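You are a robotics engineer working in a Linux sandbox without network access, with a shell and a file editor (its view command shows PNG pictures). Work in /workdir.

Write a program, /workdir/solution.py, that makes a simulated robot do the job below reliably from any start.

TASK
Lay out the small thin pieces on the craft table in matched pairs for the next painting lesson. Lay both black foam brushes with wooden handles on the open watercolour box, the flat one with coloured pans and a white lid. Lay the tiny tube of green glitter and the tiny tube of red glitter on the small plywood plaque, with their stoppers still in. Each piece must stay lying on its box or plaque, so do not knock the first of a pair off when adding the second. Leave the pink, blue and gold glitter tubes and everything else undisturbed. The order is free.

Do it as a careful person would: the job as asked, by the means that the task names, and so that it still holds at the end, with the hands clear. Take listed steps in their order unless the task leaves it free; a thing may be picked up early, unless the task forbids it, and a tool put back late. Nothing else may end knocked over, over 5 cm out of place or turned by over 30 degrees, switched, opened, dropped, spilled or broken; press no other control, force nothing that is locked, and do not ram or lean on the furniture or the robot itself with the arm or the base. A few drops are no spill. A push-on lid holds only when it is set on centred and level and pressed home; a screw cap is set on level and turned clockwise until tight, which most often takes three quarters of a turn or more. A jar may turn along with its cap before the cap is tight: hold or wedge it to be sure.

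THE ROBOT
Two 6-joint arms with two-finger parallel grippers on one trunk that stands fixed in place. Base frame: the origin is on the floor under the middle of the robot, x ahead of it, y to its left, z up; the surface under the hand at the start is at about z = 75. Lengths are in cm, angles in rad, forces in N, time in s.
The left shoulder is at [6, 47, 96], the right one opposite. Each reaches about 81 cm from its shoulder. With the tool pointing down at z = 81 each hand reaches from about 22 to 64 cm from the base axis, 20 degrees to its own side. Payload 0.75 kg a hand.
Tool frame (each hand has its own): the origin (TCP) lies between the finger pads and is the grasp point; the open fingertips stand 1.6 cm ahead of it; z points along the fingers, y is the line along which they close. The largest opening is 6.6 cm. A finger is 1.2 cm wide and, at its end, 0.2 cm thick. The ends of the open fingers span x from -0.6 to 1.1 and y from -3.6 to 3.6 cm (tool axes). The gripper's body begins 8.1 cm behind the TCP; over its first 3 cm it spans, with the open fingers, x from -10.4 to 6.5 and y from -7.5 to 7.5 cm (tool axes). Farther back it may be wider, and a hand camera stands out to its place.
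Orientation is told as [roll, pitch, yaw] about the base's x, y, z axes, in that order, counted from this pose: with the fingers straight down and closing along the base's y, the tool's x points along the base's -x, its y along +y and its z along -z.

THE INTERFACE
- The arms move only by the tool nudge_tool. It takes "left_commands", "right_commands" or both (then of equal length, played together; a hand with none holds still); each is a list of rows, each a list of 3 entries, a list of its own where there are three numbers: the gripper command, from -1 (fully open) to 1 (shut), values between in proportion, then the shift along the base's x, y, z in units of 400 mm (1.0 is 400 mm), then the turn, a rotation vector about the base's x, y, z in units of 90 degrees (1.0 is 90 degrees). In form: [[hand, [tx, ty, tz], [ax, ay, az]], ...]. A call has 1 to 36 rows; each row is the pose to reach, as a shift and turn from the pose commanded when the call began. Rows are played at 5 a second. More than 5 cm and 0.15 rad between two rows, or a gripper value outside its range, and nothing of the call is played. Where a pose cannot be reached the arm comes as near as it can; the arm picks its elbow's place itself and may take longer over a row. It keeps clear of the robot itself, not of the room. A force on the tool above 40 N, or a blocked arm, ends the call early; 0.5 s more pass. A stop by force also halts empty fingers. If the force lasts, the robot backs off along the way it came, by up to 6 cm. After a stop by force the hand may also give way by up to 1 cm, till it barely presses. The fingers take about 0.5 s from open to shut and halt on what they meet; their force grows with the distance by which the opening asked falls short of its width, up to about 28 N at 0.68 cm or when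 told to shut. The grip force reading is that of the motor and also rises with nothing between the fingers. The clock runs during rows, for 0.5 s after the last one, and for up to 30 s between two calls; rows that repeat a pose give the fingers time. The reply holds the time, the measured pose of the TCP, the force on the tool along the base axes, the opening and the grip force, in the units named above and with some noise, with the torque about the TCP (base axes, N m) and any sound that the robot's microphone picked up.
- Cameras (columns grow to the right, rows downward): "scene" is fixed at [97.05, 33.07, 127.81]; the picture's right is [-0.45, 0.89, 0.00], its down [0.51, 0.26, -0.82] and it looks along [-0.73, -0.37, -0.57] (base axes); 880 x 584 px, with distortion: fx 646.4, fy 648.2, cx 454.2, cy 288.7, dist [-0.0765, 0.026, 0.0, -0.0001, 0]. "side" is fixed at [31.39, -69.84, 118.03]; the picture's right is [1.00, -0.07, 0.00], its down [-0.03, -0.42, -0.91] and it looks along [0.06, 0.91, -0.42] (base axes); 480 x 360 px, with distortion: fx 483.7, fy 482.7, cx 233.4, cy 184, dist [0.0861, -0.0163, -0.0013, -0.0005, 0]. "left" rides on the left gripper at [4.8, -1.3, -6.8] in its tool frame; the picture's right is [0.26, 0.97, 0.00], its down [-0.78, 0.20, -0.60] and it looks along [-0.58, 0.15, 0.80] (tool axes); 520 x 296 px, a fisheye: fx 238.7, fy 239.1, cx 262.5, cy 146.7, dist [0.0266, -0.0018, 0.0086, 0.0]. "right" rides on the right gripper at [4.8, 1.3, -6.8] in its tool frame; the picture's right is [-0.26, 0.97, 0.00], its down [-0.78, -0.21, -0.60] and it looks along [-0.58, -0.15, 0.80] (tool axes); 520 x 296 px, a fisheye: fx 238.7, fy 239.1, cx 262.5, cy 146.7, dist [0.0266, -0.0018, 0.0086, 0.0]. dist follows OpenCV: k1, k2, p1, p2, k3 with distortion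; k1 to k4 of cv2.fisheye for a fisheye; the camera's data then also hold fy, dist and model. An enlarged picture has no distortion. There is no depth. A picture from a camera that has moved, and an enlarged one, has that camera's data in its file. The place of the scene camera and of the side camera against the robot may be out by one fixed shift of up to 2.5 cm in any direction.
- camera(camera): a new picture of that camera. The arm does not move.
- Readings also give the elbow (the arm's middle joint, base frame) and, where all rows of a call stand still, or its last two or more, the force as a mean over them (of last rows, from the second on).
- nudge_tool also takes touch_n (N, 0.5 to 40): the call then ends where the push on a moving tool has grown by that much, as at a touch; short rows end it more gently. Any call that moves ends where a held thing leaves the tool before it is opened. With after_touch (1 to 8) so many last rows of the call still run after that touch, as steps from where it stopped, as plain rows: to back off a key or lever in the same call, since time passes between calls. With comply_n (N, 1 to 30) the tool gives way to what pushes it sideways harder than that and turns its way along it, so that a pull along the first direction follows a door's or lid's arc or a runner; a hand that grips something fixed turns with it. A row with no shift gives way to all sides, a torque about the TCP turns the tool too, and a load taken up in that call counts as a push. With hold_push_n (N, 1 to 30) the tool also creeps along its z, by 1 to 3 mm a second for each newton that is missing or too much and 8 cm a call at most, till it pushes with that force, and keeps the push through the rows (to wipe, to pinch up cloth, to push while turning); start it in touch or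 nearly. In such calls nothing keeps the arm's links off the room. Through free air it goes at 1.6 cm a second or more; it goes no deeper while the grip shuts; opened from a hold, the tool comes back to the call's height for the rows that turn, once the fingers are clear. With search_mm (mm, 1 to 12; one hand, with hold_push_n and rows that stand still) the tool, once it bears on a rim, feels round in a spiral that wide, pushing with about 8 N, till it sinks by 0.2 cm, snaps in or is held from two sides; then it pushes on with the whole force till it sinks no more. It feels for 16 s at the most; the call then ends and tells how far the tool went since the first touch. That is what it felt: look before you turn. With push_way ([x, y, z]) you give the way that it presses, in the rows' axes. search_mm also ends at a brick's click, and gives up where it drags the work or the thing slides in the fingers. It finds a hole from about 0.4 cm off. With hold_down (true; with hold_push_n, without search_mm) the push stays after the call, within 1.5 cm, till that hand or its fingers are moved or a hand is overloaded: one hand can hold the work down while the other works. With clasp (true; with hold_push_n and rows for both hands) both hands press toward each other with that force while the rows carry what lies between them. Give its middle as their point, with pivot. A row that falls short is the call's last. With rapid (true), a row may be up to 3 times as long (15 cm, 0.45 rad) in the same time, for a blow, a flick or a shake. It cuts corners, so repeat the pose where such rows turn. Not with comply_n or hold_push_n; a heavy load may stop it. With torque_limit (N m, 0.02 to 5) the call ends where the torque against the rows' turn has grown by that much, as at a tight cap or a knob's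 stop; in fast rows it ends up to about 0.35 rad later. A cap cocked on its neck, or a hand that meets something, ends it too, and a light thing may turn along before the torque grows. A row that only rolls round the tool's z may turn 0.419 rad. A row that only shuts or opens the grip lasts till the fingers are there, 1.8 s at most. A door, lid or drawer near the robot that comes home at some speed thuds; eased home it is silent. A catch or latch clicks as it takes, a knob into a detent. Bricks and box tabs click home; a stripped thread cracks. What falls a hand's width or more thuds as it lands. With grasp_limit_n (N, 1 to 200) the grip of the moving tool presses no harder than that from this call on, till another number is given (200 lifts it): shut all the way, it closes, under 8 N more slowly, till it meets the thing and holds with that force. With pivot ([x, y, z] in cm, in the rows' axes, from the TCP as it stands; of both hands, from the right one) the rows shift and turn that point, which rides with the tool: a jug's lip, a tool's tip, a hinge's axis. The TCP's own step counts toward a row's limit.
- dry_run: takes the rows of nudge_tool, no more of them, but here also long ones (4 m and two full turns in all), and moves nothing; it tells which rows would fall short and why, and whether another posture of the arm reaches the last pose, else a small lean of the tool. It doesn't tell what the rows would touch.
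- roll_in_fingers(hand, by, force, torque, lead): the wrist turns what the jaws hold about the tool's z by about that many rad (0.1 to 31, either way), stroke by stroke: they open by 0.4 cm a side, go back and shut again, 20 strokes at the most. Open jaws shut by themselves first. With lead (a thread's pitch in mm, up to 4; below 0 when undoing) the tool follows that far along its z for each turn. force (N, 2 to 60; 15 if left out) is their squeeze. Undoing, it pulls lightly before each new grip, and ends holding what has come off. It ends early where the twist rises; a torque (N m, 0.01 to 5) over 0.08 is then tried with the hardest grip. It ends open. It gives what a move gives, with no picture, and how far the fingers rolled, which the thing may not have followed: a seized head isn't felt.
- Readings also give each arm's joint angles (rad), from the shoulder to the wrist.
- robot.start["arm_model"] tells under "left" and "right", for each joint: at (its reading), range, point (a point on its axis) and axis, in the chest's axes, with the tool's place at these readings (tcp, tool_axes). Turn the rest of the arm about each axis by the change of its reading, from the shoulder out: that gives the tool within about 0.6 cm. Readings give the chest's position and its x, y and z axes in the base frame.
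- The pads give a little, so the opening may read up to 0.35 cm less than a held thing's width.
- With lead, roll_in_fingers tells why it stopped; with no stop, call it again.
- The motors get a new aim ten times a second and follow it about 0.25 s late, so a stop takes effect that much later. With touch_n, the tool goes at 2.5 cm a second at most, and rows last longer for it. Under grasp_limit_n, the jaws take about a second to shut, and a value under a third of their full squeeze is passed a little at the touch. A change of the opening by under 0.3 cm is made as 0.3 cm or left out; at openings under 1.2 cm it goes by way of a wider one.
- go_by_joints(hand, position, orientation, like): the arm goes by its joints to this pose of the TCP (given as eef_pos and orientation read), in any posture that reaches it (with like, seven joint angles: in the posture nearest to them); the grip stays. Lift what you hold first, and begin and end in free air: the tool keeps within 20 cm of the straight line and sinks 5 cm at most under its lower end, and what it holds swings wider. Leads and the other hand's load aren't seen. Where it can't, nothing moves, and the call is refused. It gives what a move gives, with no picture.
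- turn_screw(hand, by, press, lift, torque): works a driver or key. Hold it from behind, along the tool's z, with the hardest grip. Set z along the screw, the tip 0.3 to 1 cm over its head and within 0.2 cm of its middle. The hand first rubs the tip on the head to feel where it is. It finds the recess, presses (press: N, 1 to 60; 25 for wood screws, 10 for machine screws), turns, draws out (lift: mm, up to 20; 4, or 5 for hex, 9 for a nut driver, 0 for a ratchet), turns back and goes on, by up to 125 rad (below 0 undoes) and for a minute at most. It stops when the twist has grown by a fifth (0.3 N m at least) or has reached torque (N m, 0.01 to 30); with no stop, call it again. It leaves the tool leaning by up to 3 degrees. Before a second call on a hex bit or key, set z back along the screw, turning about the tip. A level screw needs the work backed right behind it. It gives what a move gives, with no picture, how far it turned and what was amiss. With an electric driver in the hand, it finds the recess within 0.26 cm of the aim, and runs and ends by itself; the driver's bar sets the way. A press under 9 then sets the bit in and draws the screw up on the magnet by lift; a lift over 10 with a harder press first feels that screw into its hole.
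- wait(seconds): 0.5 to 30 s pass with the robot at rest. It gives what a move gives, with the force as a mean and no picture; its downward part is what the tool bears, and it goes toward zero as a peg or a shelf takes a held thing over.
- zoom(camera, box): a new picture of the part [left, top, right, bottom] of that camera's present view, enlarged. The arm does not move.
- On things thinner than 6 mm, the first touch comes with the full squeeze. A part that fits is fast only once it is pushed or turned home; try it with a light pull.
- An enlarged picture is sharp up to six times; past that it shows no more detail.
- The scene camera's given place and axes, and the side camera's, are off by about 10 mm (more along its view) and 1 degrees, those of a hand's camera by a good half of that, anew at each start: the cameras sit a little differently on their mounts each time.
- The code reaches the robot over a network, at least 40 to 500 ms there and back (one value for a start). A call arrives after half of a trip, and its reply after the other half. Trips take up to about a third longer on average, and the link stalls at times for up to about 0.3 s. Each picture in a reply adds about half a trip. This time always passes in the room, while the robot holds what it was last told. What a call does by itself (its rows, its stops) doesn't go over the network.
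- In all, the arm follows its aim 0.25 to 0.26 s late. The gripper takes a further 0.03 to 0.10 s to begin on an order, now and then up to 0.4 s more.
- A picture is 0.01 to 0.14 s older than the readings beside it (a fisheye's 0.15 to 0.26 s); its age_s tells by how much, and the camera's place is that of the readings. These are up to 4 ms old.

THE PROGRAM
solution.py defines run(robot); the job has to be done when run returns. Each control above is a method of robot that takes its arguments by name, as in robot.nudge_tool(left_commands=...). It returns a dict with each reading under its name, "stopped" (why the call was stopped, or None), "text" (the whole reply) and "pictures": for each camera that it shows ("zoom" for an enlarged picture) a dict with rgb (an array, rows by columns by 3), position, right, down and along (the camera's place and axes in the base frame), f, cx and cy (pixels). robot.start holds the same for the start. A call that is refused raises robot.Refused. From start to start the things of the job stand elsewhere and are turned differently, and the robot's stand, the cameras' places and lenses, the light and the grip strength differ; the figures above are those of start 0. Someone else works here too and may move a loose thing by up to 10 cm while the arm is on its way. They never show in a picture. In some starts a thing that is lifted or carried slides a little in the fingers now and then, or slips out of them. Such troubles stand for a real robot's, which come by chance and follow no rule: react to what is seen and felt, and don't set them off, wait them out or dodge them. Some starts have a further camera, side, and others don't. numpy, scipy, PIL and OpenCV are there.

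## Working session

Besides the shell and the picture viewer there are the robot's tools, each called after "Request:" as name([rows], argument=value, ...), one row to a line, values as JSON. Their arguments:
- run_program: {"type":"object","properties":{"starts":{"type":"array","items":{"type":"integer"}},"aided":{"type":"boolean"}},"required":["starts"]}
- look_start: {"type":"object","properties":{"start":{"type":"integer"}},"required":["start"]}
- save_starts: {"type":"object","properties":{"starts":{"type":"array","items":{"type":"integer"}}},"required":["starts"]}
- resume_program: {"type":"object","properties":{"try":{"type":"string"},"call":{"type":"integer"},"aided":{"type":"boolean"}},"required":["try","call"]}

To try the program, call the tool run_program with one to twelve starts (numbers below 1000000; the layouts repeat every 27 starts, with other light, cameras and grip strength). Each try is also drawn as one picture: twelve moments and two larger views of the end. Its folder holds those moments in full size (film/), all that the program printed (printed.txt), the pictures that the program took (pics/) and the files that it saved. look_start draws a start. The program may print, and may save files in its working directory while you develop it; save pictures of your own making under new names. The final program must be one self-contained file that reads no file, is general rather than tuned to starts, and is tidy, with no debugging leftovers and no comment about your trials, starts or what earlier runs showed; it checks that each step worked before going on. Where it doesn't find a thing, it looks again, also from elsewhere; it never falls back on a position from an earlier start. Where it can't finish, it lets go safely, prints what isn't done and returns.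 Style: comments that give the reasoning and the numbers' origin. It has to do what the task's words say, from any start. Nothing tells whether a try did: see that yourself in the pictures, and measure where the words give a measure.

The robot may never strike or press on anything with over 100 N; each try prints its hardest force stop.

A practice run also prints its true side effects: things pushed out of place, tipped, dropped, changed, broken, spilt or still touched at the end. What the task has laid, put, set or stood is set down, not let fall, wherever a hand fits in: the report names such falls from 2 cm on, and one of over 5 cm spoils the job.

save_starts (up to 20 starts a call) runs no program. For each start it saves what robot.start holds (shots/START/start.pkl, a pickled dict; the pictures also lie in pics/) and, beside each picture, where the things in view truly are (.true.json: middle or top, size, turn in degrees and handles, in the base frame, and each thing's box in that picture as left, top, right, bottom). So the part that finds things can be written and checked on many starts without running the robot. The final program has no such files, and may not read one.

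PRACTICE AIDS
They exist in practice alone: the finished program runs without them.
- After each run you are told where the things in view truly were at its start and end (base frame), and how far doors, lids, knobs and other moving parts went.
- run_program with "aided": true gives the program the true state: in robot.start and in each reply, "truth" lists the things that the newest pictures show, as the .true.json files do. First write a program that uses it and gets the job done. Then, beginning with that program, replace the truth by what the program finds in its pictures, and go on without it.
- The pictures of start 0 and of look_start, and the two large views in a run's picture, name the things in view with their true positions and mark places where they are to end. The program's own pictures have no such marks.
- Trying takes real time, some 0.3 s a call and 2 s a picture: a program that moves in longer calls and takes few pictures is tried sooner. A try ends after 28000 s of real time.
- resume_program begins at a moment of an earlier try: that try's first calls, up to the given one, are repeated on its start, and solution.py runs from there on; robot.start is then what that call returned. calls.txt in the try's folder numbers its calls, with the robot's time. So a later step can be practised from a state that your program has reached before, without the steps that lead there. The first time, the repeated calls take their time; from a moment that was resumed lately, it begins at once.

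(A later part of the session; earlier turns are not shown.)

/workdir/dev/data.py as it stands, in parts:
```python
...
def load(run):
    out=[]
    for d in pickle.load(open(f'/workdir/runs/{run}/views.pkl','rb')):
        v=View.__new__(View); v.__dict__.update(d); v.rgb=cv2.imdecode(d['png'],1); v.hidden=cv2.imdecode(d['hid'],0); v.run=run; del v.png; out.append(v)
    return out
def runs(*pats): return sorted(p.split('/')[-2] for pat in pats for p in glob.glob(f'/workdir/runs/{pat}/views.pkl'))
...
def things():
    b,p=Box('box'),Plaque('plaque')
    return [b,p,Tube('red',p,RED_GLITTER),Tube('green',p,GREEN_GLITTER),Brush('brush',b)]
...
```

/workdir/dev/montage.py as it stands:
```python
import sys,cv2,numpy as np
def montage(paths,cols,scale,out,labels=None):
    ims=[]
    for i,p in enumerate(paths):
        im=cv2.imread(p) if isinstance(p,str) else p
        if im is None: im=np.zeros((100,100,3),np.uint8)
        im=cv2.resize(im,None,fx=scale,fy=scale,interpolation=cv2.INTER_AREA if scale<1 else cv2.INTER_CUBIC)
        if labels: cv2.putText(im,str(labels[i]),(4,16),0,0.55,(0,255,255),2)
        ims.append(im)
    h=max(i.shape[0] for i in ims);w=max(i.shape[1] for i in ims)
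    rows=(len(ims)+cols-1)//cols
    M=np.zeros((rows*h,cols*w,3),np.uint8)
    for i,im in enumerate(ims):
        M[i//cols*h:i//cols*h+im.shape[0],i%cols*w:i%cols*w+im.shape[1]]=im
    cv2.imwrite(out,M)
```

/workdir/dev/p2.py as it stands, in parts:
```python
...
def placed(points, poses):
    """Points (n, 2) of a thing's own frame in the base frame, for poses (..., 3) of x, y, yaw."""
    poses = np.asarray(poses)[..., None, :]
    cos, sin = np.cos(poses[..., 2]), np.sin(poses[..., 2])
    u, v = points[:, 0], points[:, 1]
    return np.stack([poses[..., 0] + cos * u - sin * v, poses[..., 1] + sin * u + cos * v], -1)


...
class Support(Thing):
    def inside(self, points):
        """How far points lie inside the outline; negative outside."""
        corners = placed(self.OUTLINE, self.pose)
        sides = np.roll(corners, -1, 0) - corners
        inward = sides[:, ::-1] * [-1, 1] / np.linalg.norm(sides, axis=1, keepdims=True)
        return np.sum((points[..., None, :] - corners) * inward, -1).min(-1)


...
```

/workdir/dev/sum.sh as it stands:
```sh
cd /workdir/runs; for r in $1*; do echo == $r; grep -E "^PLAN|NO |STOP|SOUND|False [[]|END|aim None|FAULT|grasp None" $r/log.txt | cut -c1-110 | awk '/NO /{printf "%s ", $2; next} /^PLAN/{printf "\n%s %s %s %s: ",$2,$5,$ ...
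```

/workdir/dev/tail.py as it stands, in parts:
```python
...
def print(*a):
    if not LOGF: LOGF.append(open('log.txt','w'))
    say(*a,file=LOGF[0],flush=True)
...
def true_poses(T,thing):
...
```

```bash
cd /workdir/dev; cat > ev.py <<'E'
from data import *
def ev(run):
    V=pickle.load(open(f'/workdir/runs/{run}/views.pkl','rb')); TH=things(); msg=[]
    for i,v in enumerate(V):
        if v['tag']=='retire' and v['side']!='scene' and V[i-1]['tag']=='lay' and 'hand' in V[i-1]:
            a=V[i-1]; h=a['hand']
            for th in (TH[2],TH[4]):
                c=[x for x in true_poses(a['truth'],th) if np.linalg.norm(x[0][:2]-h[:2])<(1.5 if th is TH[2] else 3.2) and abs(np.sin(x[0][2]-h[3]))<.4]
                c=sorted(c,key=lambda x:np.linalg.norm(x[0][:2]-h[:2]))[:1]
                if not c or (a['width']>1)!=(th is TH[2]): continue
                p,t=c[0]; after=true_poses(v['truth'],th)
                if not after: msg.append('?'); continue
                q,u=min(after,key=lambda x:np.linalg.norm(x[0][:2]-p[:2]))
                sup=TH[1] if th is TH[2] else TH[0]; s=true_poses(v['truth'],sup)
                m=''
                if s:
                    sup.pose=s[0][0]; m=f"in {sup.inside(q[:2]):.1f}/{sup.inside(placed(th.ENDS,q)).min():.1f}"
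                st=''
                if th is TH[2]:
                    d=[np.linalg.norm(np.array(x['centre'])-u['centre']) for x in v['truth'] if x['name']=='stopper']; st=' st' + (f'{min(d):.1f}' if d else '?')
                msg.append(f"{th.name[0]} fall {t['centre'][2]-u['centre'][2]:.1f} moved {np.linalg.norm(q[:2]-p[:2]):.1f} {m}{st}")
    print(run,' | '.join(msg))
for r in runs(*sys.argv[1:]): ev(r)
E
python ev.py '015*'; bash sum.sh 015
```

```text
015_start138 r fall 0.6 moved 0.2 in 2.0/-0.2 st2.3 | r fall 0.6 moved 0.3 in 3.0/0.8 st2.3 | b fall 0.4 moved 0.4 in 5.6/1.5 | b fall 0.5 moved 0.3 in 2.7/0.4
015_start140 r fall 0.6 moved 0.0 in 1.3/0.2 st2.3 | r fall 0.6 moved 0.0 in 1.7/0.5 st2.3 | b fall 0.6 moved 0.3 in 1.6/1.5 | b fall 0.6 moved 0.3 in 4.5/1.7
015_start141 r fall 0.7 moved 0.0 in 1.6/0.5 st2.2 | r fall 0.5 moved 0.1 in 2.0/0.7 st2.3 | b fall 0.1 moved 0.0 in 1.5/1.5 | b fall 0.4 moved 0.1 in 5.0/1.7
015_start143 r fall 0.6 moved 0.4 in 1.5/-0.7 st2.2 | r fall 0.6 moved 0.2 in 2.7/0.8 st2.2 | b fall 0.1 moved 0.1 in 5.3/1.8 | b fall 0.1 moved 0.1 in 2.0/1.5
015_start144 r fall 0.6 moved 0.0 in 2.4/0.2 st2.2 | r fall 0.6 moved 0.1 in 2.7/0.6 st2.2 | b fall 0.1 moved 0.1 in 5.3/1.5 | b fall 0.4 moved 0.1 in 2.1/1.1
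015_start145 r fall 0.6 moved 0.2 in 2.5/0.6 st2.2 | r fall 0.4 moved 0.2 in 3.0/0.7 st2.3 | b fall 0.5 moved 0.1 in 5.4/1.7 | b fall 0.3 moved 0.1 in 2.0/1.5
== 015_start138

green right 3.9 : 
red right 2.1 : 
first left 3.7 : 
second left 3.2 : <END [('red glitter tube', True), ('green glitter tube', True), ('first foam brush', True), ('second foam brush> 
== 015_start140

green right 5.3 : 
red right 2.0 : 
second left 5.9 : second <grasp None 2.8> second second 
second left 6.0 : 
first left 4.3 : <END [('red glitter tube', True), ('green glitter tube', True), ('first foam brush', True), ('second foam brush> 
== 015_start141

red right 4.1 : 
green right 2.0 : 
second left 4.7 : 
first left 2.5 : <END [('red glitter tube', True), ('green glitter tube', True), ('first foam brush', True), ('second foam brush> 
== 015_start143

green right 3.9 : 
red right 3.3 : 
second left 1.2 : 
first left 1.6 : <END [('red glitter tube', True), ('green glitter tube', True), ('first foam brush', True), ('second foam brush> 
== 015_start144

red right 3.1 : 
green right 2.1 : 
first left 2.8 : 
second left 5.1 : <END [('red glitter tube', True), ('green glitter tube', True), ('first foam brush', True), ('second foam brush> 
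== 015_start145

red right 2.9 : 
green right 1.8 : 
first left 1.2 : 
second left 0.5 : <END [('red glitter tube', True), ('green glitter tube', True), ('first foam brush', True), ('second foam brush> 
```

Request:
run_program(starts=[148,150,151,153,154,155], aided=true)

```text
start 148: the program ran to its end; ended at 220 s after 116 calls; force stops 0; side effects: none; picture: runs/016_start148/film.png
truly, at the start (base frame, cm): foam brush middle [28.2, 4.3, 75.6], turned 151.0 degrees; paint box middle [49.0, 6.0, 75.8], turned -90.0 degrees; foam brush middle [26.4, 18.5, 75.6], turned -119.0 degrees; glitter tube middle [35.6, -10.1, 75.6], turned -170.0 degrees; plywood plaque middle [49.7, -10.0, 75.3], turned -79.0 degrees; glitter tube middle [34.7, -20.2, 75.6], turned 165.0 degrees; stopper middle [34.3, -22.4, 75.7], turned 165.0 degrees; stopper middle [36.3, -12.3, 75.7], turned -170.0 degrees; lemon yellow marker cap middle [63.0, -25.7, 83.8], turned -175.0 degrees; white marker cap middle [63.7, -23.1, 83.9], turned 165.0 degrees; grey marker cap middle [64.3, -28.6, 84.5], turned -116.0 degrees; cotton boll middle [59.8, -31.3, 79.1], turned 180.0 degrees; small cotton boll middle [58.7, -34.1, 78.8], turned 180.0 degrees; bunny tail middle [60.4, -32.7, 79.9], turned 180.0 degrees; pale pink marker cap middle [66.1, -21.4, 84.0], turned 7.0 degrees; statice sprig middle [59.1, -35.1, 79.3], turned 180.0 degrees
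truly, at the end (base frame, cm): foam brush middle [47.5, 6.4, 77.1], turned 90.0 degrees; paint box middle [49.0, 6.0, 75.8], turned -90.0 degrees; foam brush middle [44.2, 5.9, 77.0], turned -90.0 degrees; glitter tube middle [49.5, -11.3, 76.2], turned 80.0 degrees; plywood plaque middle [49.7, -10.0, 75.3], turned -79.0 degrees; glitter tube middle [49.7, -8.0, 76.2], turned -101.0 degrees; white paint jar lid middle [53.0, 37.0, 79.7], turned -90.0 degrees; white paint jar middle [53.0, 37.0, 77.5], turned -90.0 degrees; sponge middle [52.5, 24.0, 76.6]; pink paint jar lid middle [53.0, 45.0, 79.7], turned -90.0 degrees; small cotton boll middle [58.7, -34.1, 78.8], turned 180.0 degrees; statice sprig middle [59.1, -35.1, 79.3], turned 180.0 degrees; bunny tail middle [60.4, -32.7, 79.9], turned 180.0 degrees; cotton boll middle [59.8, -31.3, 79.1], turned 180.0 degrees; seed head middle [60.6, -35.4, 79.4], turned 180.0 degrees; stopper middle [47.2, -11.1, 76.3], turned 80.0 degrees
END [1, 1, 1, 1] [1, 1, 1, 1]

start 150: the program ran to its end; ended at 203 s after 118 calls; force stops 0; side effects: none; picture: runs/016_start150/film.png
truly, at the start (base frame, cm): foam brush middle [31.2, 8.8, 75.6], turned -157.0 degrees; paint box middle [50.1, 6.3, 75.8], turned 155.0 degrees; foam brush middle [30.4, 29.6, 75.6], turned 121.0 degrees; glitter tube middle [35.6, -10.1, 75.6], turned -170.0 degrees; plywood plaque middle [51.7, -18.4, 75.3], turned 16.0 degrees; glitter tube middle [34.7, -20.2, 75.6], turned 165.0 degrees; stopper middle [36.3, -12.3, 75.7], turned -170.0 degrees; stopper middle [34.3, -22.4, 75.7], turned 165.0 degrees; lemon yellow marker cap middle [63.0, -25.7, 83.8], turned -175.0 degrees; white marker cap middle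 [63.7, -23.1, 83.9], turned 165.0 degrees; cotton boll middle [59.8, -31.3, 79.1], turned 180.0 degrees; grey marker cap middle [64.3, -28.6, 84.5], turned -116.0 degrees; pale pink marker cap middle [66.1, -21.4, 84.0], turned 7.0 degrees; small cotton boll middle [58.7, -34.1, 78.8], turned 180.0 degrees; bunny tail middle [60.4, -32.7, 79.9], turned 180.0 degrees; statice sprig middle [59.1, -35.1, 79.3], turned 180.0 degrees
truly, at the end (base frame, cm): foam brush middle [52.2, 10.9, 77.1], turned 156.0 degrees; paint box middle [50.1, 6.3, 75.8], turned 155.0 degrees; foam brush middle [51.0, 7.7, 77.0], turned -25.0 degrees; glitter tube middle [52.5, -17.2, 76.2], turned 57.0 degrees; plywood plaque middle [51.7, -18.4, 75.3], turned 16.0 degrees; glitter tube middle [50.5, -19.7, 76.2], turned -124.0 degrees; white paint jar lid middle [53.0, 37.0, 79.7], turned -90.0 degrees; white paint jar middle [53.0, 37.0, 77.5], turned -90.0 degrees; sponge middle [52.5, 24.0, 76.6]; pink paint jar lid middle [53.0, 45.0, 79.7], turned -90.0 degrees; stopper middle [52.5, -20.7, 76.3], turned -124.0 degrees; small cotton boll middle [58.7, -34.1, 78.8], turned 180.0 degrees; statice sprig middle [59.1, -35.1, 79.3], turned 180.0 degrees; pink paint jar middle [53.0, 45.0, 77.5], turned -90.0 degrees; stopper middle [50.5, -16.2, 76.3], turned 58.0 degrees; bunny tail middle [60.4, -32.7, 79.9], turned 180.0 degrees
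END [1, 1, 1, 1] [1, 1, 1, 1]

start 151: the program ran to its end; ended at 382 s after 197 calls; force stops 0; side effects: none; picture: runs/016_start151/film.png
truly, at the start (base frame, cm): foam brush middle [35.0, 7.6, 75.6], turned 66.0 degrees; paint box middle [49.0, 11.0, 75.8], turned -90.0 degrees; foam brush middle [35.1, 24.4, 75.6], turned 119.0 degrees; glitter tube middle [35.6, -5.1, 75.6], turned -170.0 degrees; plywood plaque middle [51.0, -4.5, 75.3], turned -161.0 degrees; glitter tube middle [34.7, -15.2, 75.6], turned 165.0 degrees; stopper middle [34.3, -17.4, 75.7], turned 165.0 degrees; stopper middle [36.3, -7.3, 75.7], turned -170.0 degrees; lemon yellow marker cap middle [63.0, -20.7, 83.8], turned -175.0 degrees; white marker cap middle [63.7, -18.1, 83.9], turned 165.0 degrees; cotton boll middle [59.8, -26.3, 79.1], turned 180.0 degrees; small cotton boll middle [58.7, -29.1, 78.8], turned 180.0 degrees; bunny tail middle [60.4, -27.7, 79.9], turned 180.0 degrees; grey marker cap middle [64.3, -23.6, 84.5], turned -116.0 degrees; statice sprig middle [59.1, -30.1, 79.3], turned 180.0 degrees; pale pink marker cap middle [66.1, -16.4, 84.0], turned 7.0 degrees
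truly, at the end (base frame, cm): foam brush middle [47.2, 10.5, 77.0], turned -90.0 degrees; paint box middle [49.0, 11.0, 75.8], turned -90.0 degrees; foam brush middle [43.9, 10.8, 77.0], turned 92.0 degrees; glitter tube middle [51.7, -5.5, 76.2], turned -51.0 degrees; plywood plaque middle [51.0, -4.6, 75.3], turned -161.0 degrees; glitter tube middle [49.4, -3.3, 76.2], turned -53.0 degrees; white paint jar lid middle [53.0, 42.0, 79.7], turned -90.0 degrees; sponge middle [52.5, 29.0, 76.6]; white paint jar middle [53.0, 42.0, 77.5], turned -90.0 degrees; statice sprig middle [59.1, -30.1, 79.3], turned 180.0 degrees; small cotton boll middle [58.7, -29.1, 78.8], turned 180.0 degrees; pink paint jar lid middle [53.0, 50.0, 79.7], turned -90.0 degrees; bunny tail middle [60.4, -27.7, 79.9], turned 180.0 degrees; seed head middle [60.6, -30.4, 79.4], turned 180.0 degrees; cotton boll middle [59.8, -26.3, 79.1], turned 180.0 degrees; straw flower middle [62.0, -29.6, 79.9], turned 180.0 degrees
END [1, 1, 1, 1] [1, 1, 1, 1]

start 153: the program ran to its end; ended at 260 s after 142 calls; force stops 0; side effects: none; picture: runs/016_start153/film.png
truly, at the start (base frame, cm): foam brush middle [27.1, 5.2, 75.6], turned 88.0 degrees; paint box middle [46.9, 6.0, 75.8], turned 91.0 degrees; foam brush middle [40.8, 20.5, 75.6], turned -150.0 degrees; glitter tube middle [35.6, -5.1, 75.6], turned -170.0 degrees; plywood plaque middle [54.8, -16.8, 75.3], turned -139.0 degrees; glitter tube middle [34.7, -15.2, 75.6], turned 165.0 degrees; stopper middle [34.3, -17.4, 75.7], turned 165.0 degrees; stopper middle [36.3, -7.3, 75.7], turned -170.0 degrees; lemon yellow marker cap middle [63.0, -20.7, 83.8], turned -175.0 degrees; white marker cap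 middle [63.7, -18.1, 83.9], turned 165.0 degrees; sponge middle [52.5, 29.0, 76.6]; grey marker cap middle [64.3, -23.6, 84.5], turned -116.0 degrees; cotton boll middle [59.8, -26.3, 79.1], turned 180.0 degrees; pale pink marker cap middle [66.1, -16.4, 84.0], turned 7.0 degrees; bunny tail middle [60.4, -27.7, 79.9], turned 180.0 degrees; royal blue marker cap middle [66.5, -21.4, 85.8], turned 3.0 degrees
truly, at the end (base frame, cm): foam brush middle [52.3, 6.1, 77.1], turned -88.0 degrees; paint box middle [46.9, 6.0, 75.8], turned 91.0 degrees; foam brush middle [48.9, 6.0, 77.0], turned 92.0 degrees; glitter tube middle [53.8, -17.9, 76.2], turned 63.0 degrees; plywood plaque middle [54.8, -16.8, 75.3], turned -139.0 degrees; glitter tube middle [55.6, -15.2, 76.2], turned -116.0 degrees; sponge middle [52.5, 29.0, 76.6]; white paint jar lid middle [53.0, 42.0, 79.7], turned -90.0 degrees; white paint jar middle [53.0, 42.0, 77.5], turned -90.0 degrees; statice sprig middle [59.1, -30.1, 79.3], turned 180.0 degrees; small cotton boll middle [58.7, -29.1, 78.8], turned 180.0 degrees; pink paint jar lid middle [53.0, 50.0, 79.7], turned -90.0 degrees; stopper middle [51.7, -17.0, 76.3], turned 63.0 degrees; bunny tail middle [60.4, -27.7, 79.9], turned 180.0 degrees; seed head middle [60.6, -30.4, 79.4], turned 180.0 degrees; cotton boll middle [59.8, -26.3, 79.1], turned 180.0 degrees
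END [1, 1, 1, 1] [1, 1, 1, 1]

start 154: the program ran to its end; ended at 258 s after 115 calls; force stops 0; side effects: none; picture: runs/016_start154/film.png
truly, at the start (base frame, cm): foam brush middle [32.1, -0.5, 75.6], turned -125.0 degrees; paint box middle [51.8, 3.0, 75.8], turned 7.0 degrees; foam brush middle [41.8, 18.9, 75.6], turned 90.0 degrees; glitter tube middle [35.6, -15.1, 75.6], turned -170.0 degrees; plywood plaque middle [51.4, -29.6, 75.3], turned -176.0 degrees; glitter tube middle [34.7, -25.1, 75.6], turned 165.0 degrees; lemon yellow marker cap middle [63.0, -30.7, 83.8], turned -175.0 degrees; sponge middle [52.5, 19.0, 76.6]; grey marker cap middle [64.3, -33.6, 84.5], turned -116.0 degrees; white marker cap middle [63.7, -28.1, 83.9], turned 165.0 degrees; royal blue marker cap middle [66.5, -31.4, 85.8], turned 3.0 degrees; lilac marker cap middle [66.9, -32.6, 85.8], turned 160.0 degrees; mint marker cap middle [65.6, -35.2, 84.2], turned -126.0 degrees; bunny tail middle [60.4, -37.7, 79.9], turned -180.0 degrees; cotton boll middle [59.8, -36.2, 79.1], turned -180.0 degrees; statice sprig middle [59.1, -40.1, 79.3], turned 180.0 degrees
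truly, at the end (base frame, cm): foam brush middle [50.8, -2.1, 77.0], turned -174.0 degrees; paint box middle [51.7, 2.9, 75.8], turned 6.0 degrees; foam brush middle [51.7, 1.3, 77.0], turned 9.0 degrees; glitter tube middle [49.8, -30.0, 76.2], turned 42.0 degrees; plywood plaque middle [51.4, -29.6, 75.3], turned -176.0 degrees; glitter tube middle [53.4, -28.8, 76.2], turned -138.0 degrees; white paint jar lid middle [53.0, 32.0, 79.7], turned -90.0 degrees; stopper middle [48.2, -28.4, 76.3], turned 42.0 degrees; pink paint jar lid middle [53.0, 40.0, 79.7], turned -90.0 degrees; white paint jar middle [53.0, 32.0, 77.5], turned -90.0 degrees; pink paint jar middle [53.0, 40.0, 77.5], turned -90.0 degrees; sponge middle [52.5, 19.0, 76.6]; stopper middle [55.1, -30.3, 76.3], turned -138.0 degrees; small cotton boll middle [58.7, -39.1, 78.8], turned 180.0 degrees; statice sprig middle [59.1, -40.1, 79.3], turned 180.0 degrees; cotton boll middle [59.8, -36.2, 79.1], turned -180.0 degrees
END [1, 1, 1, 1] [1, 1, 1, 1]

start 155: the program ran to its end; ended at 210 s after 111 calls; force stops 0; side effects: none; picture: runs/016_start155/film.png
truly, at the start (base frame, cm): foam brush middle [36.2, 3.9, 75.6], turned 13.0 degrees; paint box middle [56.1, 8.4, 75.8], turned -162.0 degrees; foam brush middle [36.3, 22.3, 75.6], turned -27.0 degrees; glitter tube middle [40.6, -10.1, 75.6], turned -170.0 degrees; plywood plaque middle [52.3, -20.2, 75.3], turned -109.0 degrees; glitter tube middle [39.7, -20.2, 75.6], turned 165.0 degrees; stopper middle [41.3, -12.3, 75.7], turned -170.0 degrees; stopper middle [39.3, -22.4, 75.7], turned 165.0 degrees; sponge middle [57.5, 24.0, 76.6]; white paint jar lid middle [58.0, 37.0, 79.7], turned -90.0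 degrees; white paint jar middle [58.0, 37.0, 77.5], turned -90.0 degrees; clay-filled pot middle [70.0, -0.8, 77.0], turned 180.0 degrees; stopper middle [72.2, 15.5, 76.0], turned -57.0 degrees; clay-filled pot middle [67.8, -8.3, 77.0], turned 30.0 degrees; sequin sachet middle [72.8, 18.7, 76.0], turned 177.0 degrees; glitter tube middle [74.4, 16.3, 75.8], turned -57.0 degrees
truly, at the end (base frame, cm): foam brush middle [54.5, 13.2, 77.0], turned 22.0 degrees; paint box middle [56.1, 8.4, 75.8], turned -162.0 degrees; foam brush middle [55.4, 10.1, 77.0], turned -162.0 degrees; glitter tube middle [51.4, -21.1, 76.2], turned 65.0 degrees; plywood plaque middle [52.3, -20.2, 75.3], turned -109.0 degrees; glitter tube middle [52.9, -18.2, 76.2], turned -115.0 degrees; stopper middle [49.3, -20.3, 76.3], turned 65.0 degrees; white paint jar lid middle [58.0, 37.0, 79.7], turned -90.0 degrees; white paint jar middle [58.0, 37.0, 77.5], turned -90.0 degrees; pink paint jar lid middle [58.0, 45.0, 79.7], turned -90.0 degrees; sponge middle [57.5, 24.0, 76.6]; stopper middle [55.1, -19.0, 76.3], turned -115.0 degrees; pink paint jar middle [58.0, 45.0, 77.5], turned -90.0 degrees; small cotton boll middle [63.7, -34.1, 78.8], turned 180.0 degrees; statice sprig middle [64.1, -35.1, 79.3], turned 180.0 degrees; bunny tail middle [65.4, -32.7, 79.9], turned 180.0 degrees
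END [1, 1, 1, 1] [1, 1, 1, 1]
```

```bash
cd /workdir/dev; python ev.py '016*'; bash sum.sh 016 | sed 's/<END.*//' | grep -v '^$'; grep -n -A14 -m3 "PLAN" ../runs/015_start140/log.txt | tail -16 | cut -c1-170
```

```text
016_start148 r fall 0.7 moved 0.1 in 2.6/0.5 st2.2 | r fall 0.6 moved 0.1 in 2.6/0.4 st2.3 | b fall 0.3 moved 0.0 in 5.2/1.4 | b fall 0.1 moved 0.1 in 1.9/1.8
016_start150 r fall 0.6 moved 0.1 in 2.1/0.6 st2.2 | r fall 0.6 moved 0.0 in 2.1/0.5 st2.2 | b fall 0.2 moved 0.0 in 1.6/1.5 | b fall 0.3 moved 0.1 in 5.1/1.6
016_start151 r fall 0.7 moved 0.6 in 0.9/0.9 st2.2 | r fall 0.5 moved 0.1 in 1.9/1.3 st2.3 | r fall 0.7 moved 0.4 in 1.2/0.7 st2.2 | b fall 0.3 moved 0.1 in 4.9/1.3 | b fall 0.2 moved 0.0 in 1.6/1.4
016_start153 r fall 0.7 moved 0.0 in 2.3/0.3 st2.2 | r fall 0.5 moved 0.0 in 2.8/0.8 st2.3 | b fall 0.6 moved 0.3 in 4.7/1.8 | b fall 0.4 moved 0.3 in 1.3/1.2
016_start154 r fall 0.5 moved 0.1 in 2.7/0.9 st2.3 | r fall 0.6 moved 0.0 in 2.3/0.7 st2.3 | b fall 0.3 moved 0.2 in 1.8/0.4 | b fall 0.7 moved 0.1 in 5.1/1.7
016_start155 r fall 0.5 moved 0.2 in 2.5/0.7 st2.3 | r fall 0.6 moved 0.3 in 2.4/0.2 st2.2 | b fall 0.4 moved 0.3 in 4.9/1.7 | b fall 0.4 moved 0.0 in 1.6/1.2
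== 016_start148
red right 1.6 : 
green right 1.8 : 
first left 1.5 : 
second left 1.0 : 
== 016_start150
red right 4.4 : 
green right 2.1 : 
first left 2.9 : 
second left 2.5 : 
== 016_start151
green right 8.7 : waterc first 
green right 10.1 : first 
red right 4.7 : first 
first left 1.1 : 
second left 0.0 : second 
== 016_start153
red right 4.2 : 
green right 1.6 : 
second left 5.2 : second <grasp None 2.79> second second 
second left 5.3 : 
first left 4.5 : 
== 016_start154
green right 4.4 : 
red right 2.2 : 
first right 9.1 : 
second left 5.0 : 
== 016_start155
red right 2.9 : 
green right 1.8 : 
second left 3.9 : 
first left 2.5 : 
--
82:PLAN second foam brush left 5.9 [ 3.14  0.   -0.14  0.3   0.41] [53.55  6.48  1.4  76.45  2.18]
83-   go l True [27.46 13.32 83.19] err [-0.06  0.13 -0.35] [0.41 0.61 0.27] F 12 w 2.8
84-   look 67 [307, 285] 0.02 [ 0.13 -0.56  0.18] [ 1.02 -1.91 -2.02] piece in hand [-0.35  0.47  7.49] z 75.6 dyaw 1 tilt 1
85-     see second OK [0.72] [28.77 13.    2.98] vs truth [-0.03 -0.3 ] -0
86-   go l True [28.04 13.11 78.69] err [-0.08  0.25 -0.26] [0.03 0.26 0.24] F 5 w 2.8
87-   look 69 [248, 228] 0.02 [ 0.03 -0.66  0.18] [ 0.93 -1.75 -2.36] piece in hand [-4.99  6.03  3.54] z 75.6 dyaw 5 tilt 1
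88-     see second NO [-0.] [28.77 13.    2.98] 
89-grasp None 2.8
90-   go l True [27.66 13.28 79.93] err [-0.04 -0.11  0.27] [ 0.44 -0.58 -0.01] F 13 w 2.8
91-   go l True [27.12 13.36 84.  ] err [ 0.01 -0.12  0.12] [-0.03 -0.17 -0.17] F 10 w 2.8
92-   look 72 [577, 522] 0.01 [ 0.21 -0.52  0.17] [ 1.06 -1.98 -1.91] piece in hand [-4.77  5.93  9.28] z 75.6 dyaw 4 tilt 1
93-   go l True [34. 32. 92.] err [ 0.02 -0.05  0.22] [-0.3   0.07 -0.5 ] F 9 w 2.8
94-     see waterc OK [0.96 0.29] [48.73  7.33  1.4 ] vs truth [-0.57 -0.47] 0
95-     see plaque OK [0.55 0.  ] [ 51.3  -11.2    5.92] vs truth [-0.6 -0.4] -3
96-     see red gl OK [0.71 0.  ] [50.49 -9.38  9.67] vs truth [-0.05 -0.24] 7
```

```bash
cd /workdir/runs; grep -vE "^   go" 016_start151/log.txt | cut -c1-165 | head -90
```

```text
{}
cal [586, 303, 371, 382, 352, 534, 364] [-0.63  1.78  1.94 -0.01  0.    0.  ] [array([-0.6 ,  0.19,  0.35]), array([-1.18, -0.68,  1.15])]
     see waterc OK [0.77 0.77 0.77 0.77] [49.01 10.43  4.71] vs truth [ 0.01 -0.57] -0
     see plaque OK [0.7 0.7 0.7 0.7] [51.03 -5.07  3.49] vs truth [ 0.03 -0.57] 1
     see red gl OK [0.76 0.76 0.76 0.76] [ 34.66 -15.32   1.38] vs truth [-0.11 -0.49] -0
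     see green  OK [0.75 0.75 0.75 0.75] [35.46 -5.43  1.82] vs truth [-0.02 -0.68] -3
     see first  OK [0.7  0.7  0.7  0.68] [35.28  7.16  1.19] vs truth [ 0.28 -0.44] 2
     see second OK [0.7  0.7  0.7  0.68] [35.36 23.71  2.07] vs truth [ 0.26 -0.69] -1
survey 17 30.2 [('waterc', array([49.01, 10.43,  4.71])), ('plaque', array([51.03, -5.07,  3.49])), ('red gl', array([ 34.66, -15.32,   1.38])), ('green ', array([35
PLAN green glitter tube right 8.7 [ 0.    0.   -0.42  0.    0.3 ] [51.89 -6.4   6.63 75.6   6.29]
   look 20 [465, 432] 0.01 [ 0.14 -0.04  0.42] [ 3.16 -0.7  -0.94] piece in hand [-0.19  0.2   8.69] z 75.6 dyaw 5 tilt 89
     see green  OK [0.79] [35.48 -4.91  1.85] vs truth [-0.01 -0.16] -2
   look 22 [265, 249] 0.01 [ 0.19 -0.05  0.42] [ 3.14 -0.59 -1.07] piece in hand [-0.01 -0.13  3.31] z 75.6 dyaw 2 tilt 89
     see green  OK [0.8] [35.45 -4.82  1.86] vs truth [-0.04 -0.07] -1
   look 24 [202, 191] 0.01 [ 0.21 -0.03  0.39] [ 3.01 -0.65 -1.17] piece in hand [ 0.29 -0.02  1.12] z 75.6 dyaw 1 tilt 89
     see green  OK [0.71] [35.41 -4.75  1.84] vs truth [-0.08 -0.  ] -2
   look 26 [49, 43] 0.07 [ 0.27 -0.1   0.42] [ 2.92 -0.7  -1.19] piece in hand [ 0.4   0.12 -0.32] z 75.6 dyaw 2 tilt 89
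   look 28 [50, 43] 0.05 [ 0.24 -0.08  0.44] [ 2.75 -0.74 -1.37] piece in hand [ 0.34  0.04 -0.47] z 75.6 dyaw 3 tilt 89
grasp [ 0.   -0.   -0.42  0.4   0.33] 1.08
   aim [51.89 -6.4   6.63 75.6   6.25] [52.4  -6.22 76.45  0.35  0.   -0.42]
   look 31 [180, 164] 0.03 [-0.03 -0.38  0.19] [ 2.06 -0.47  0.31] piece in hand [ 0.47  0.44 -0.72] z 80.7 dyaw -1 tilt 87
   look 34 [54, 51] 0.03 [ 0.   -0.41  0.2 ] [ 2.13 -0.65  0.27] piece in hand [ 0.51  0.47 -0.72] z 78.0 dyaw 1 tilt 87
   look 36 [0, 0] 0.0 [ 0.   -0.41  0.2 ] [ 2.13 -0.65  0.27] piece in hand [ 0.51  0.53 -0.72] z 76.9 dyaw 1 tilt 87
laid 36
   look 40 [420, 390] 0.02 [-0.07 -0.35  0.2 ] [ 2.03 -0.39  0.33] piece in hand [0.28 0.15 8.3 ] z 76.2 dyaw 1 tilt 89
     see waterc NO [0.23 0.08] [49.01 10.43  4.71] 
     see plaque OK [0.57 0.55] [50.95 -4.71  3.44] vs truth [-0.05 -0.21] -2
     see red gl OK [0.7 0. ] [ 34.64 -15.56   1.42] vs truth [-0.13 -0.72] 2
     see green  OK [0.73 0.62] [52.51 -7.5   6.63] vs truth [ 0.74 -1.03] -7
     see first  NO [0.14 0.  ] [35.28  7.16  1.19] 
     see second OK [0.51 0.  ] [35.3  24.03  2.06] vs truth [ 0.2  -0.37] -1
   look 44 [370, 321] 0.03 [ 0.11 -0.37  0.2 ] [-2.36  3.16  1.35] 
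   look 46 [482, 433] 0.02 [0.14 0.39 0.31] [-0.39  3.7   0.95] 
   look 48 [554, 495] 0.02 [0.11 0.1  0.28] [-1.63  3.62  0.26] 
   look 51 [501, 453] 0.02 [-0.08  0.02 -0.  ] [ 2.34 -0.94  0.15] 
   look 53 [869, 806] 0.01 [-0.19  0.    0.06] [2.34 0.45 0.57] 
   look 55 [727, 668] 0.01 [-0.07 -0.19  0.05] [ 2.54 -0.29  1.05] 
     see waterc OK [0.97 0.67 0.29 0.23] [48.99 10.42  4.71] vs truth [-0.01 -0.58] -0
     see first  OK [0.68 0.51 0.5  0.36] [35.11  6.95  1.14] vs truth [ 0.11 -0.65] -1
survey 56 114.4 [('waterc', array([48.99, 10.42,  4.71])), ('plaque', array([50.95, -4.71,  3.44])), ('red gl', array([ 34.64, -15.56,   1.42])), ('green ', array([5
PLAN green glitter tube right 10.1 [ 0.    0.   -0.56  0.    0.25] [52.12 -5.92  6.85 75.6   5.53]
   look 59 [481, 438] 0.01 [-0.15 -0.44  0.16] [ 1.65 -0.18  0.11] piece in hand [-0.73  1.72  8.61] z 76.2 dyaw 3 tilt 89
     see green  OK [0.77] [52.85 -6.52  6.66] vs truth [ 0.4  -0.35] 1
   look 61 [342, 323] 0.01 [-0.04 -0.52  0.2 ] [ 1.71 -0.4   0.02] piece in hand [0.52 0.51 3.45] z 76.2 dyaw -0 tilt 89
     see green  OK [0.7] [52.88 -6.52  6.66] vs truth [ 0.43 -0.35] 1
   look 63 [64, 59] 0.03 [-0.03 -0.54  0.25] [ 1.67 -0.43 -0.02] piece in hand [0.48 0.53 1.1 ] z 76.2 dyaw -1 tilt 89
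     see green  OK [0.57] [52.9  -6.51  6.67] vs truth [ 0.46 -0.34] 1
   look 65 [17, 14] 0.18 [-0.03 -0.54  0.25] [ 1.67 -0.43 -0.02] piece in hand [ 0.61  0.44 -0.55] z 76.2 dyaw -1 tilt 89
grasp [ 0.   -0.   -0.56  0.51  0.16] 1.08
   aim [52.12 -5.92  6.85 75.6   5.55] [52.63 -5.6  76.61  0.56 -0.05 -0.56]
   look 68 [305, 276] 0.02 [ 0.03 -0.48  0.34] [ 1.89 -0.58  0.04] piece in hand [ 0.68  0.42 -0.64] z 80.8 dyaw 2 tilt 89
   look 71 [130, 121] 0.03 [ 0.03 -0.49  0.3 ] [ 1.91 -0.65 -0.03] piece in hand [ 0.66  0.41 -0.57] z 77.9 dyaw 2 tilt 89
   look 73 [47, 42] 0.12 [ 0.03 -0.49  0.3 ] [ 1.91 -0.65 -0.03] piece in hand [ 0.76  0.41 -0.65] z 76.5 dyaw -0 tilt 88
   look 75 [63, 62] 0.08 [ 0.01 -0.48  0.34] [ 1.94 -0.53 -0.15] piece in hand [ 0.66  0.43 -0.65] z 76.7 dyaw 2 tilt 89
laid 75
   look 79 [508, 461] 0.02 [-0.04 -0.41  0.32] [ 1.92 -0.59 -0.01] piece in hand [0.86 0.61 8.51] z 76.2 dyaw 2 tilt 89
     see waterc OK [0.44 0.23] [49.14 10.65  4.71] vs truth [ 0.14 -0.35] 0
     see plaque OK [0.75 0.58] [50.99 -5.13  3.48] vs truth [-0.01 -0.53] 1
     see red gl OK [0.7 0. ] [ 34.64 -15.57   1.42] vs truth [-0.13 -0.73] 2
     see green  OK [0.75 0.66] [52.36 -5.69  6.88] vs truth [0.95 0.04] -5
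     see first  NO [0.1 0. ] [35.11  6.95  1.14] 
     see second OK [0.7 0. ] [35.31 23.85  2.06] vs truth [ 0.21 -0.55] -1
   look 83 [379, 340] 0.03 [ 0.08 -0.25  0.11] [-2.11  3.25  1.48] 
   look 85 [495, 450] 0.02 [0.12 0.4  0.29] [-0.42  3.7   0.92] 
   look 87 [523, 467] 0.02 [0.1  0.08 0.29] [-1.6   3.61  0.23] 
   look 90 [511, 459] 0.02 [-0.09  0.01  0.01] [ 2.34 -0.96  0.15] 
   look 92 [926, 869] 0.01 [-0.2   0.01  0.06] [2.37 0.43 0.55] 
   look 94 [653, 602] 0.01 [-0.05 -0.21  0.04] [ 2.54 -0.26  1.07] 
     see first  OK [0.68 0.53 0.39 0.13] [35.1   6.96  1.14] vs truth [ 0.1  -0.64] -1
survey 95 187.6 [('waterc', array([49.14, 10.65,  4.71])), ('plaque', array([50.99, -5.13,  3.48])), ('red gl', array([ 34.64, -15.57,   1.42])), ('green ', array([5
PLAN red glitter tube right 4.7 [ 0.    0.   -0.42  0.    0.3 ] [49.55 -3.85  6.88 75.6   2.26]
   look 98 [586, 539] 0.01 [ 0.26 -0.24  0.37] [ 2.4  -1.39 -1.24] piece in hand [-0.24  0.42  8.53] z 75.6 dyaw 0 tilt 89
     see red gl OK [0.76] [ 34.76 -15.     1.41] vs truth [-0.01 -0.16] 1
   look 100 [327, 307] 0.01 [ 0.33 -0.33  0.32] [ 2.15 -1.45 -1.42] piece in hand [-0.08  0.07  3.27] z 75.6 dyaw -1 tilt 89
     see red gl OK [0.77] [ 34.81 -14.89   1.41] vs truth [ 0.05 -0.05] 1
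   look 102 [201, 193] 0.02 [ 0.37 -0.37  0.29] [ 1.97 -1.53 -1.51] piece in hand [0.22 0.01 1.12] z 75.6 dyaw -2 tilt 89
     see red gl OK [0.71] [ 34.78 -14.8    1.37] vs truth [0.01 0.04] -1
   look 104 [81, 77] 0.04 [ 0.42 -0.42  0.34] [ 1.81 -1.48 -1.53] piece in hand [ 0.4   0.09 -0.38] z 75.6 dyaw 1 tilt 89
grasp [ 0.   -0.   -0.42  0.66  0.14] 1.08
   aim [49.55 -3.85  6.88 75.6   2.26] [50.14 -3.45 76.62  0.59  0.   -0.42]
   look 107 [267, 260] 0.03 [ 0.06 -0.32  0.32] [ 2.24 -0.59  0.11] piece in hand [ 0.69  0.37 -0.57] z 81.2 dyaw -1 tilt 86
   look 110 [111, 106] 0.05 [ 0.07 -0.37  0.26] [ 2.19 -0.61  0.09] piece in hand [ 0.69  0.44 -0.55] z 78.1 dyaw -1 tilt 87
   look 112 [24, 23] 0.21 [ 0.07 -0.37  0.26] [ 2.19 -0.61  0.09] piece in hand [ 0.66  0.48 -0.6 ] z 76.9 dyaw 0 tilt 86
laid 112
   look 116 [513, 475] 0.01 [ 0.01 -0.3   0.3 ] [ 2.19 -0.55  0.1 ] piece in hand [0.47 0.18 8.41] z 76.2 dyaw -2 tilt 89
     see waterc OK [0.41 0.4 ] [48.98 10.04  4.71] vs truth [-0.02 -0.96] -0
     see plaque OK [0.62 0.54] [51.12 -5.05  3.48] vs truth [ 0.12 -0.45] 0
     see red gl OK [0.71 0.59] [50.   -3.48  6.84] vs truth [0.89 0.04] -5
     see green  OK [0.65 0.58] [51.97 -6.06  6.91] vs truth [ 0.56 -0.32] -3
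     see first  NO [0.1 0. ] [35.1   6.96  1.14] 
```

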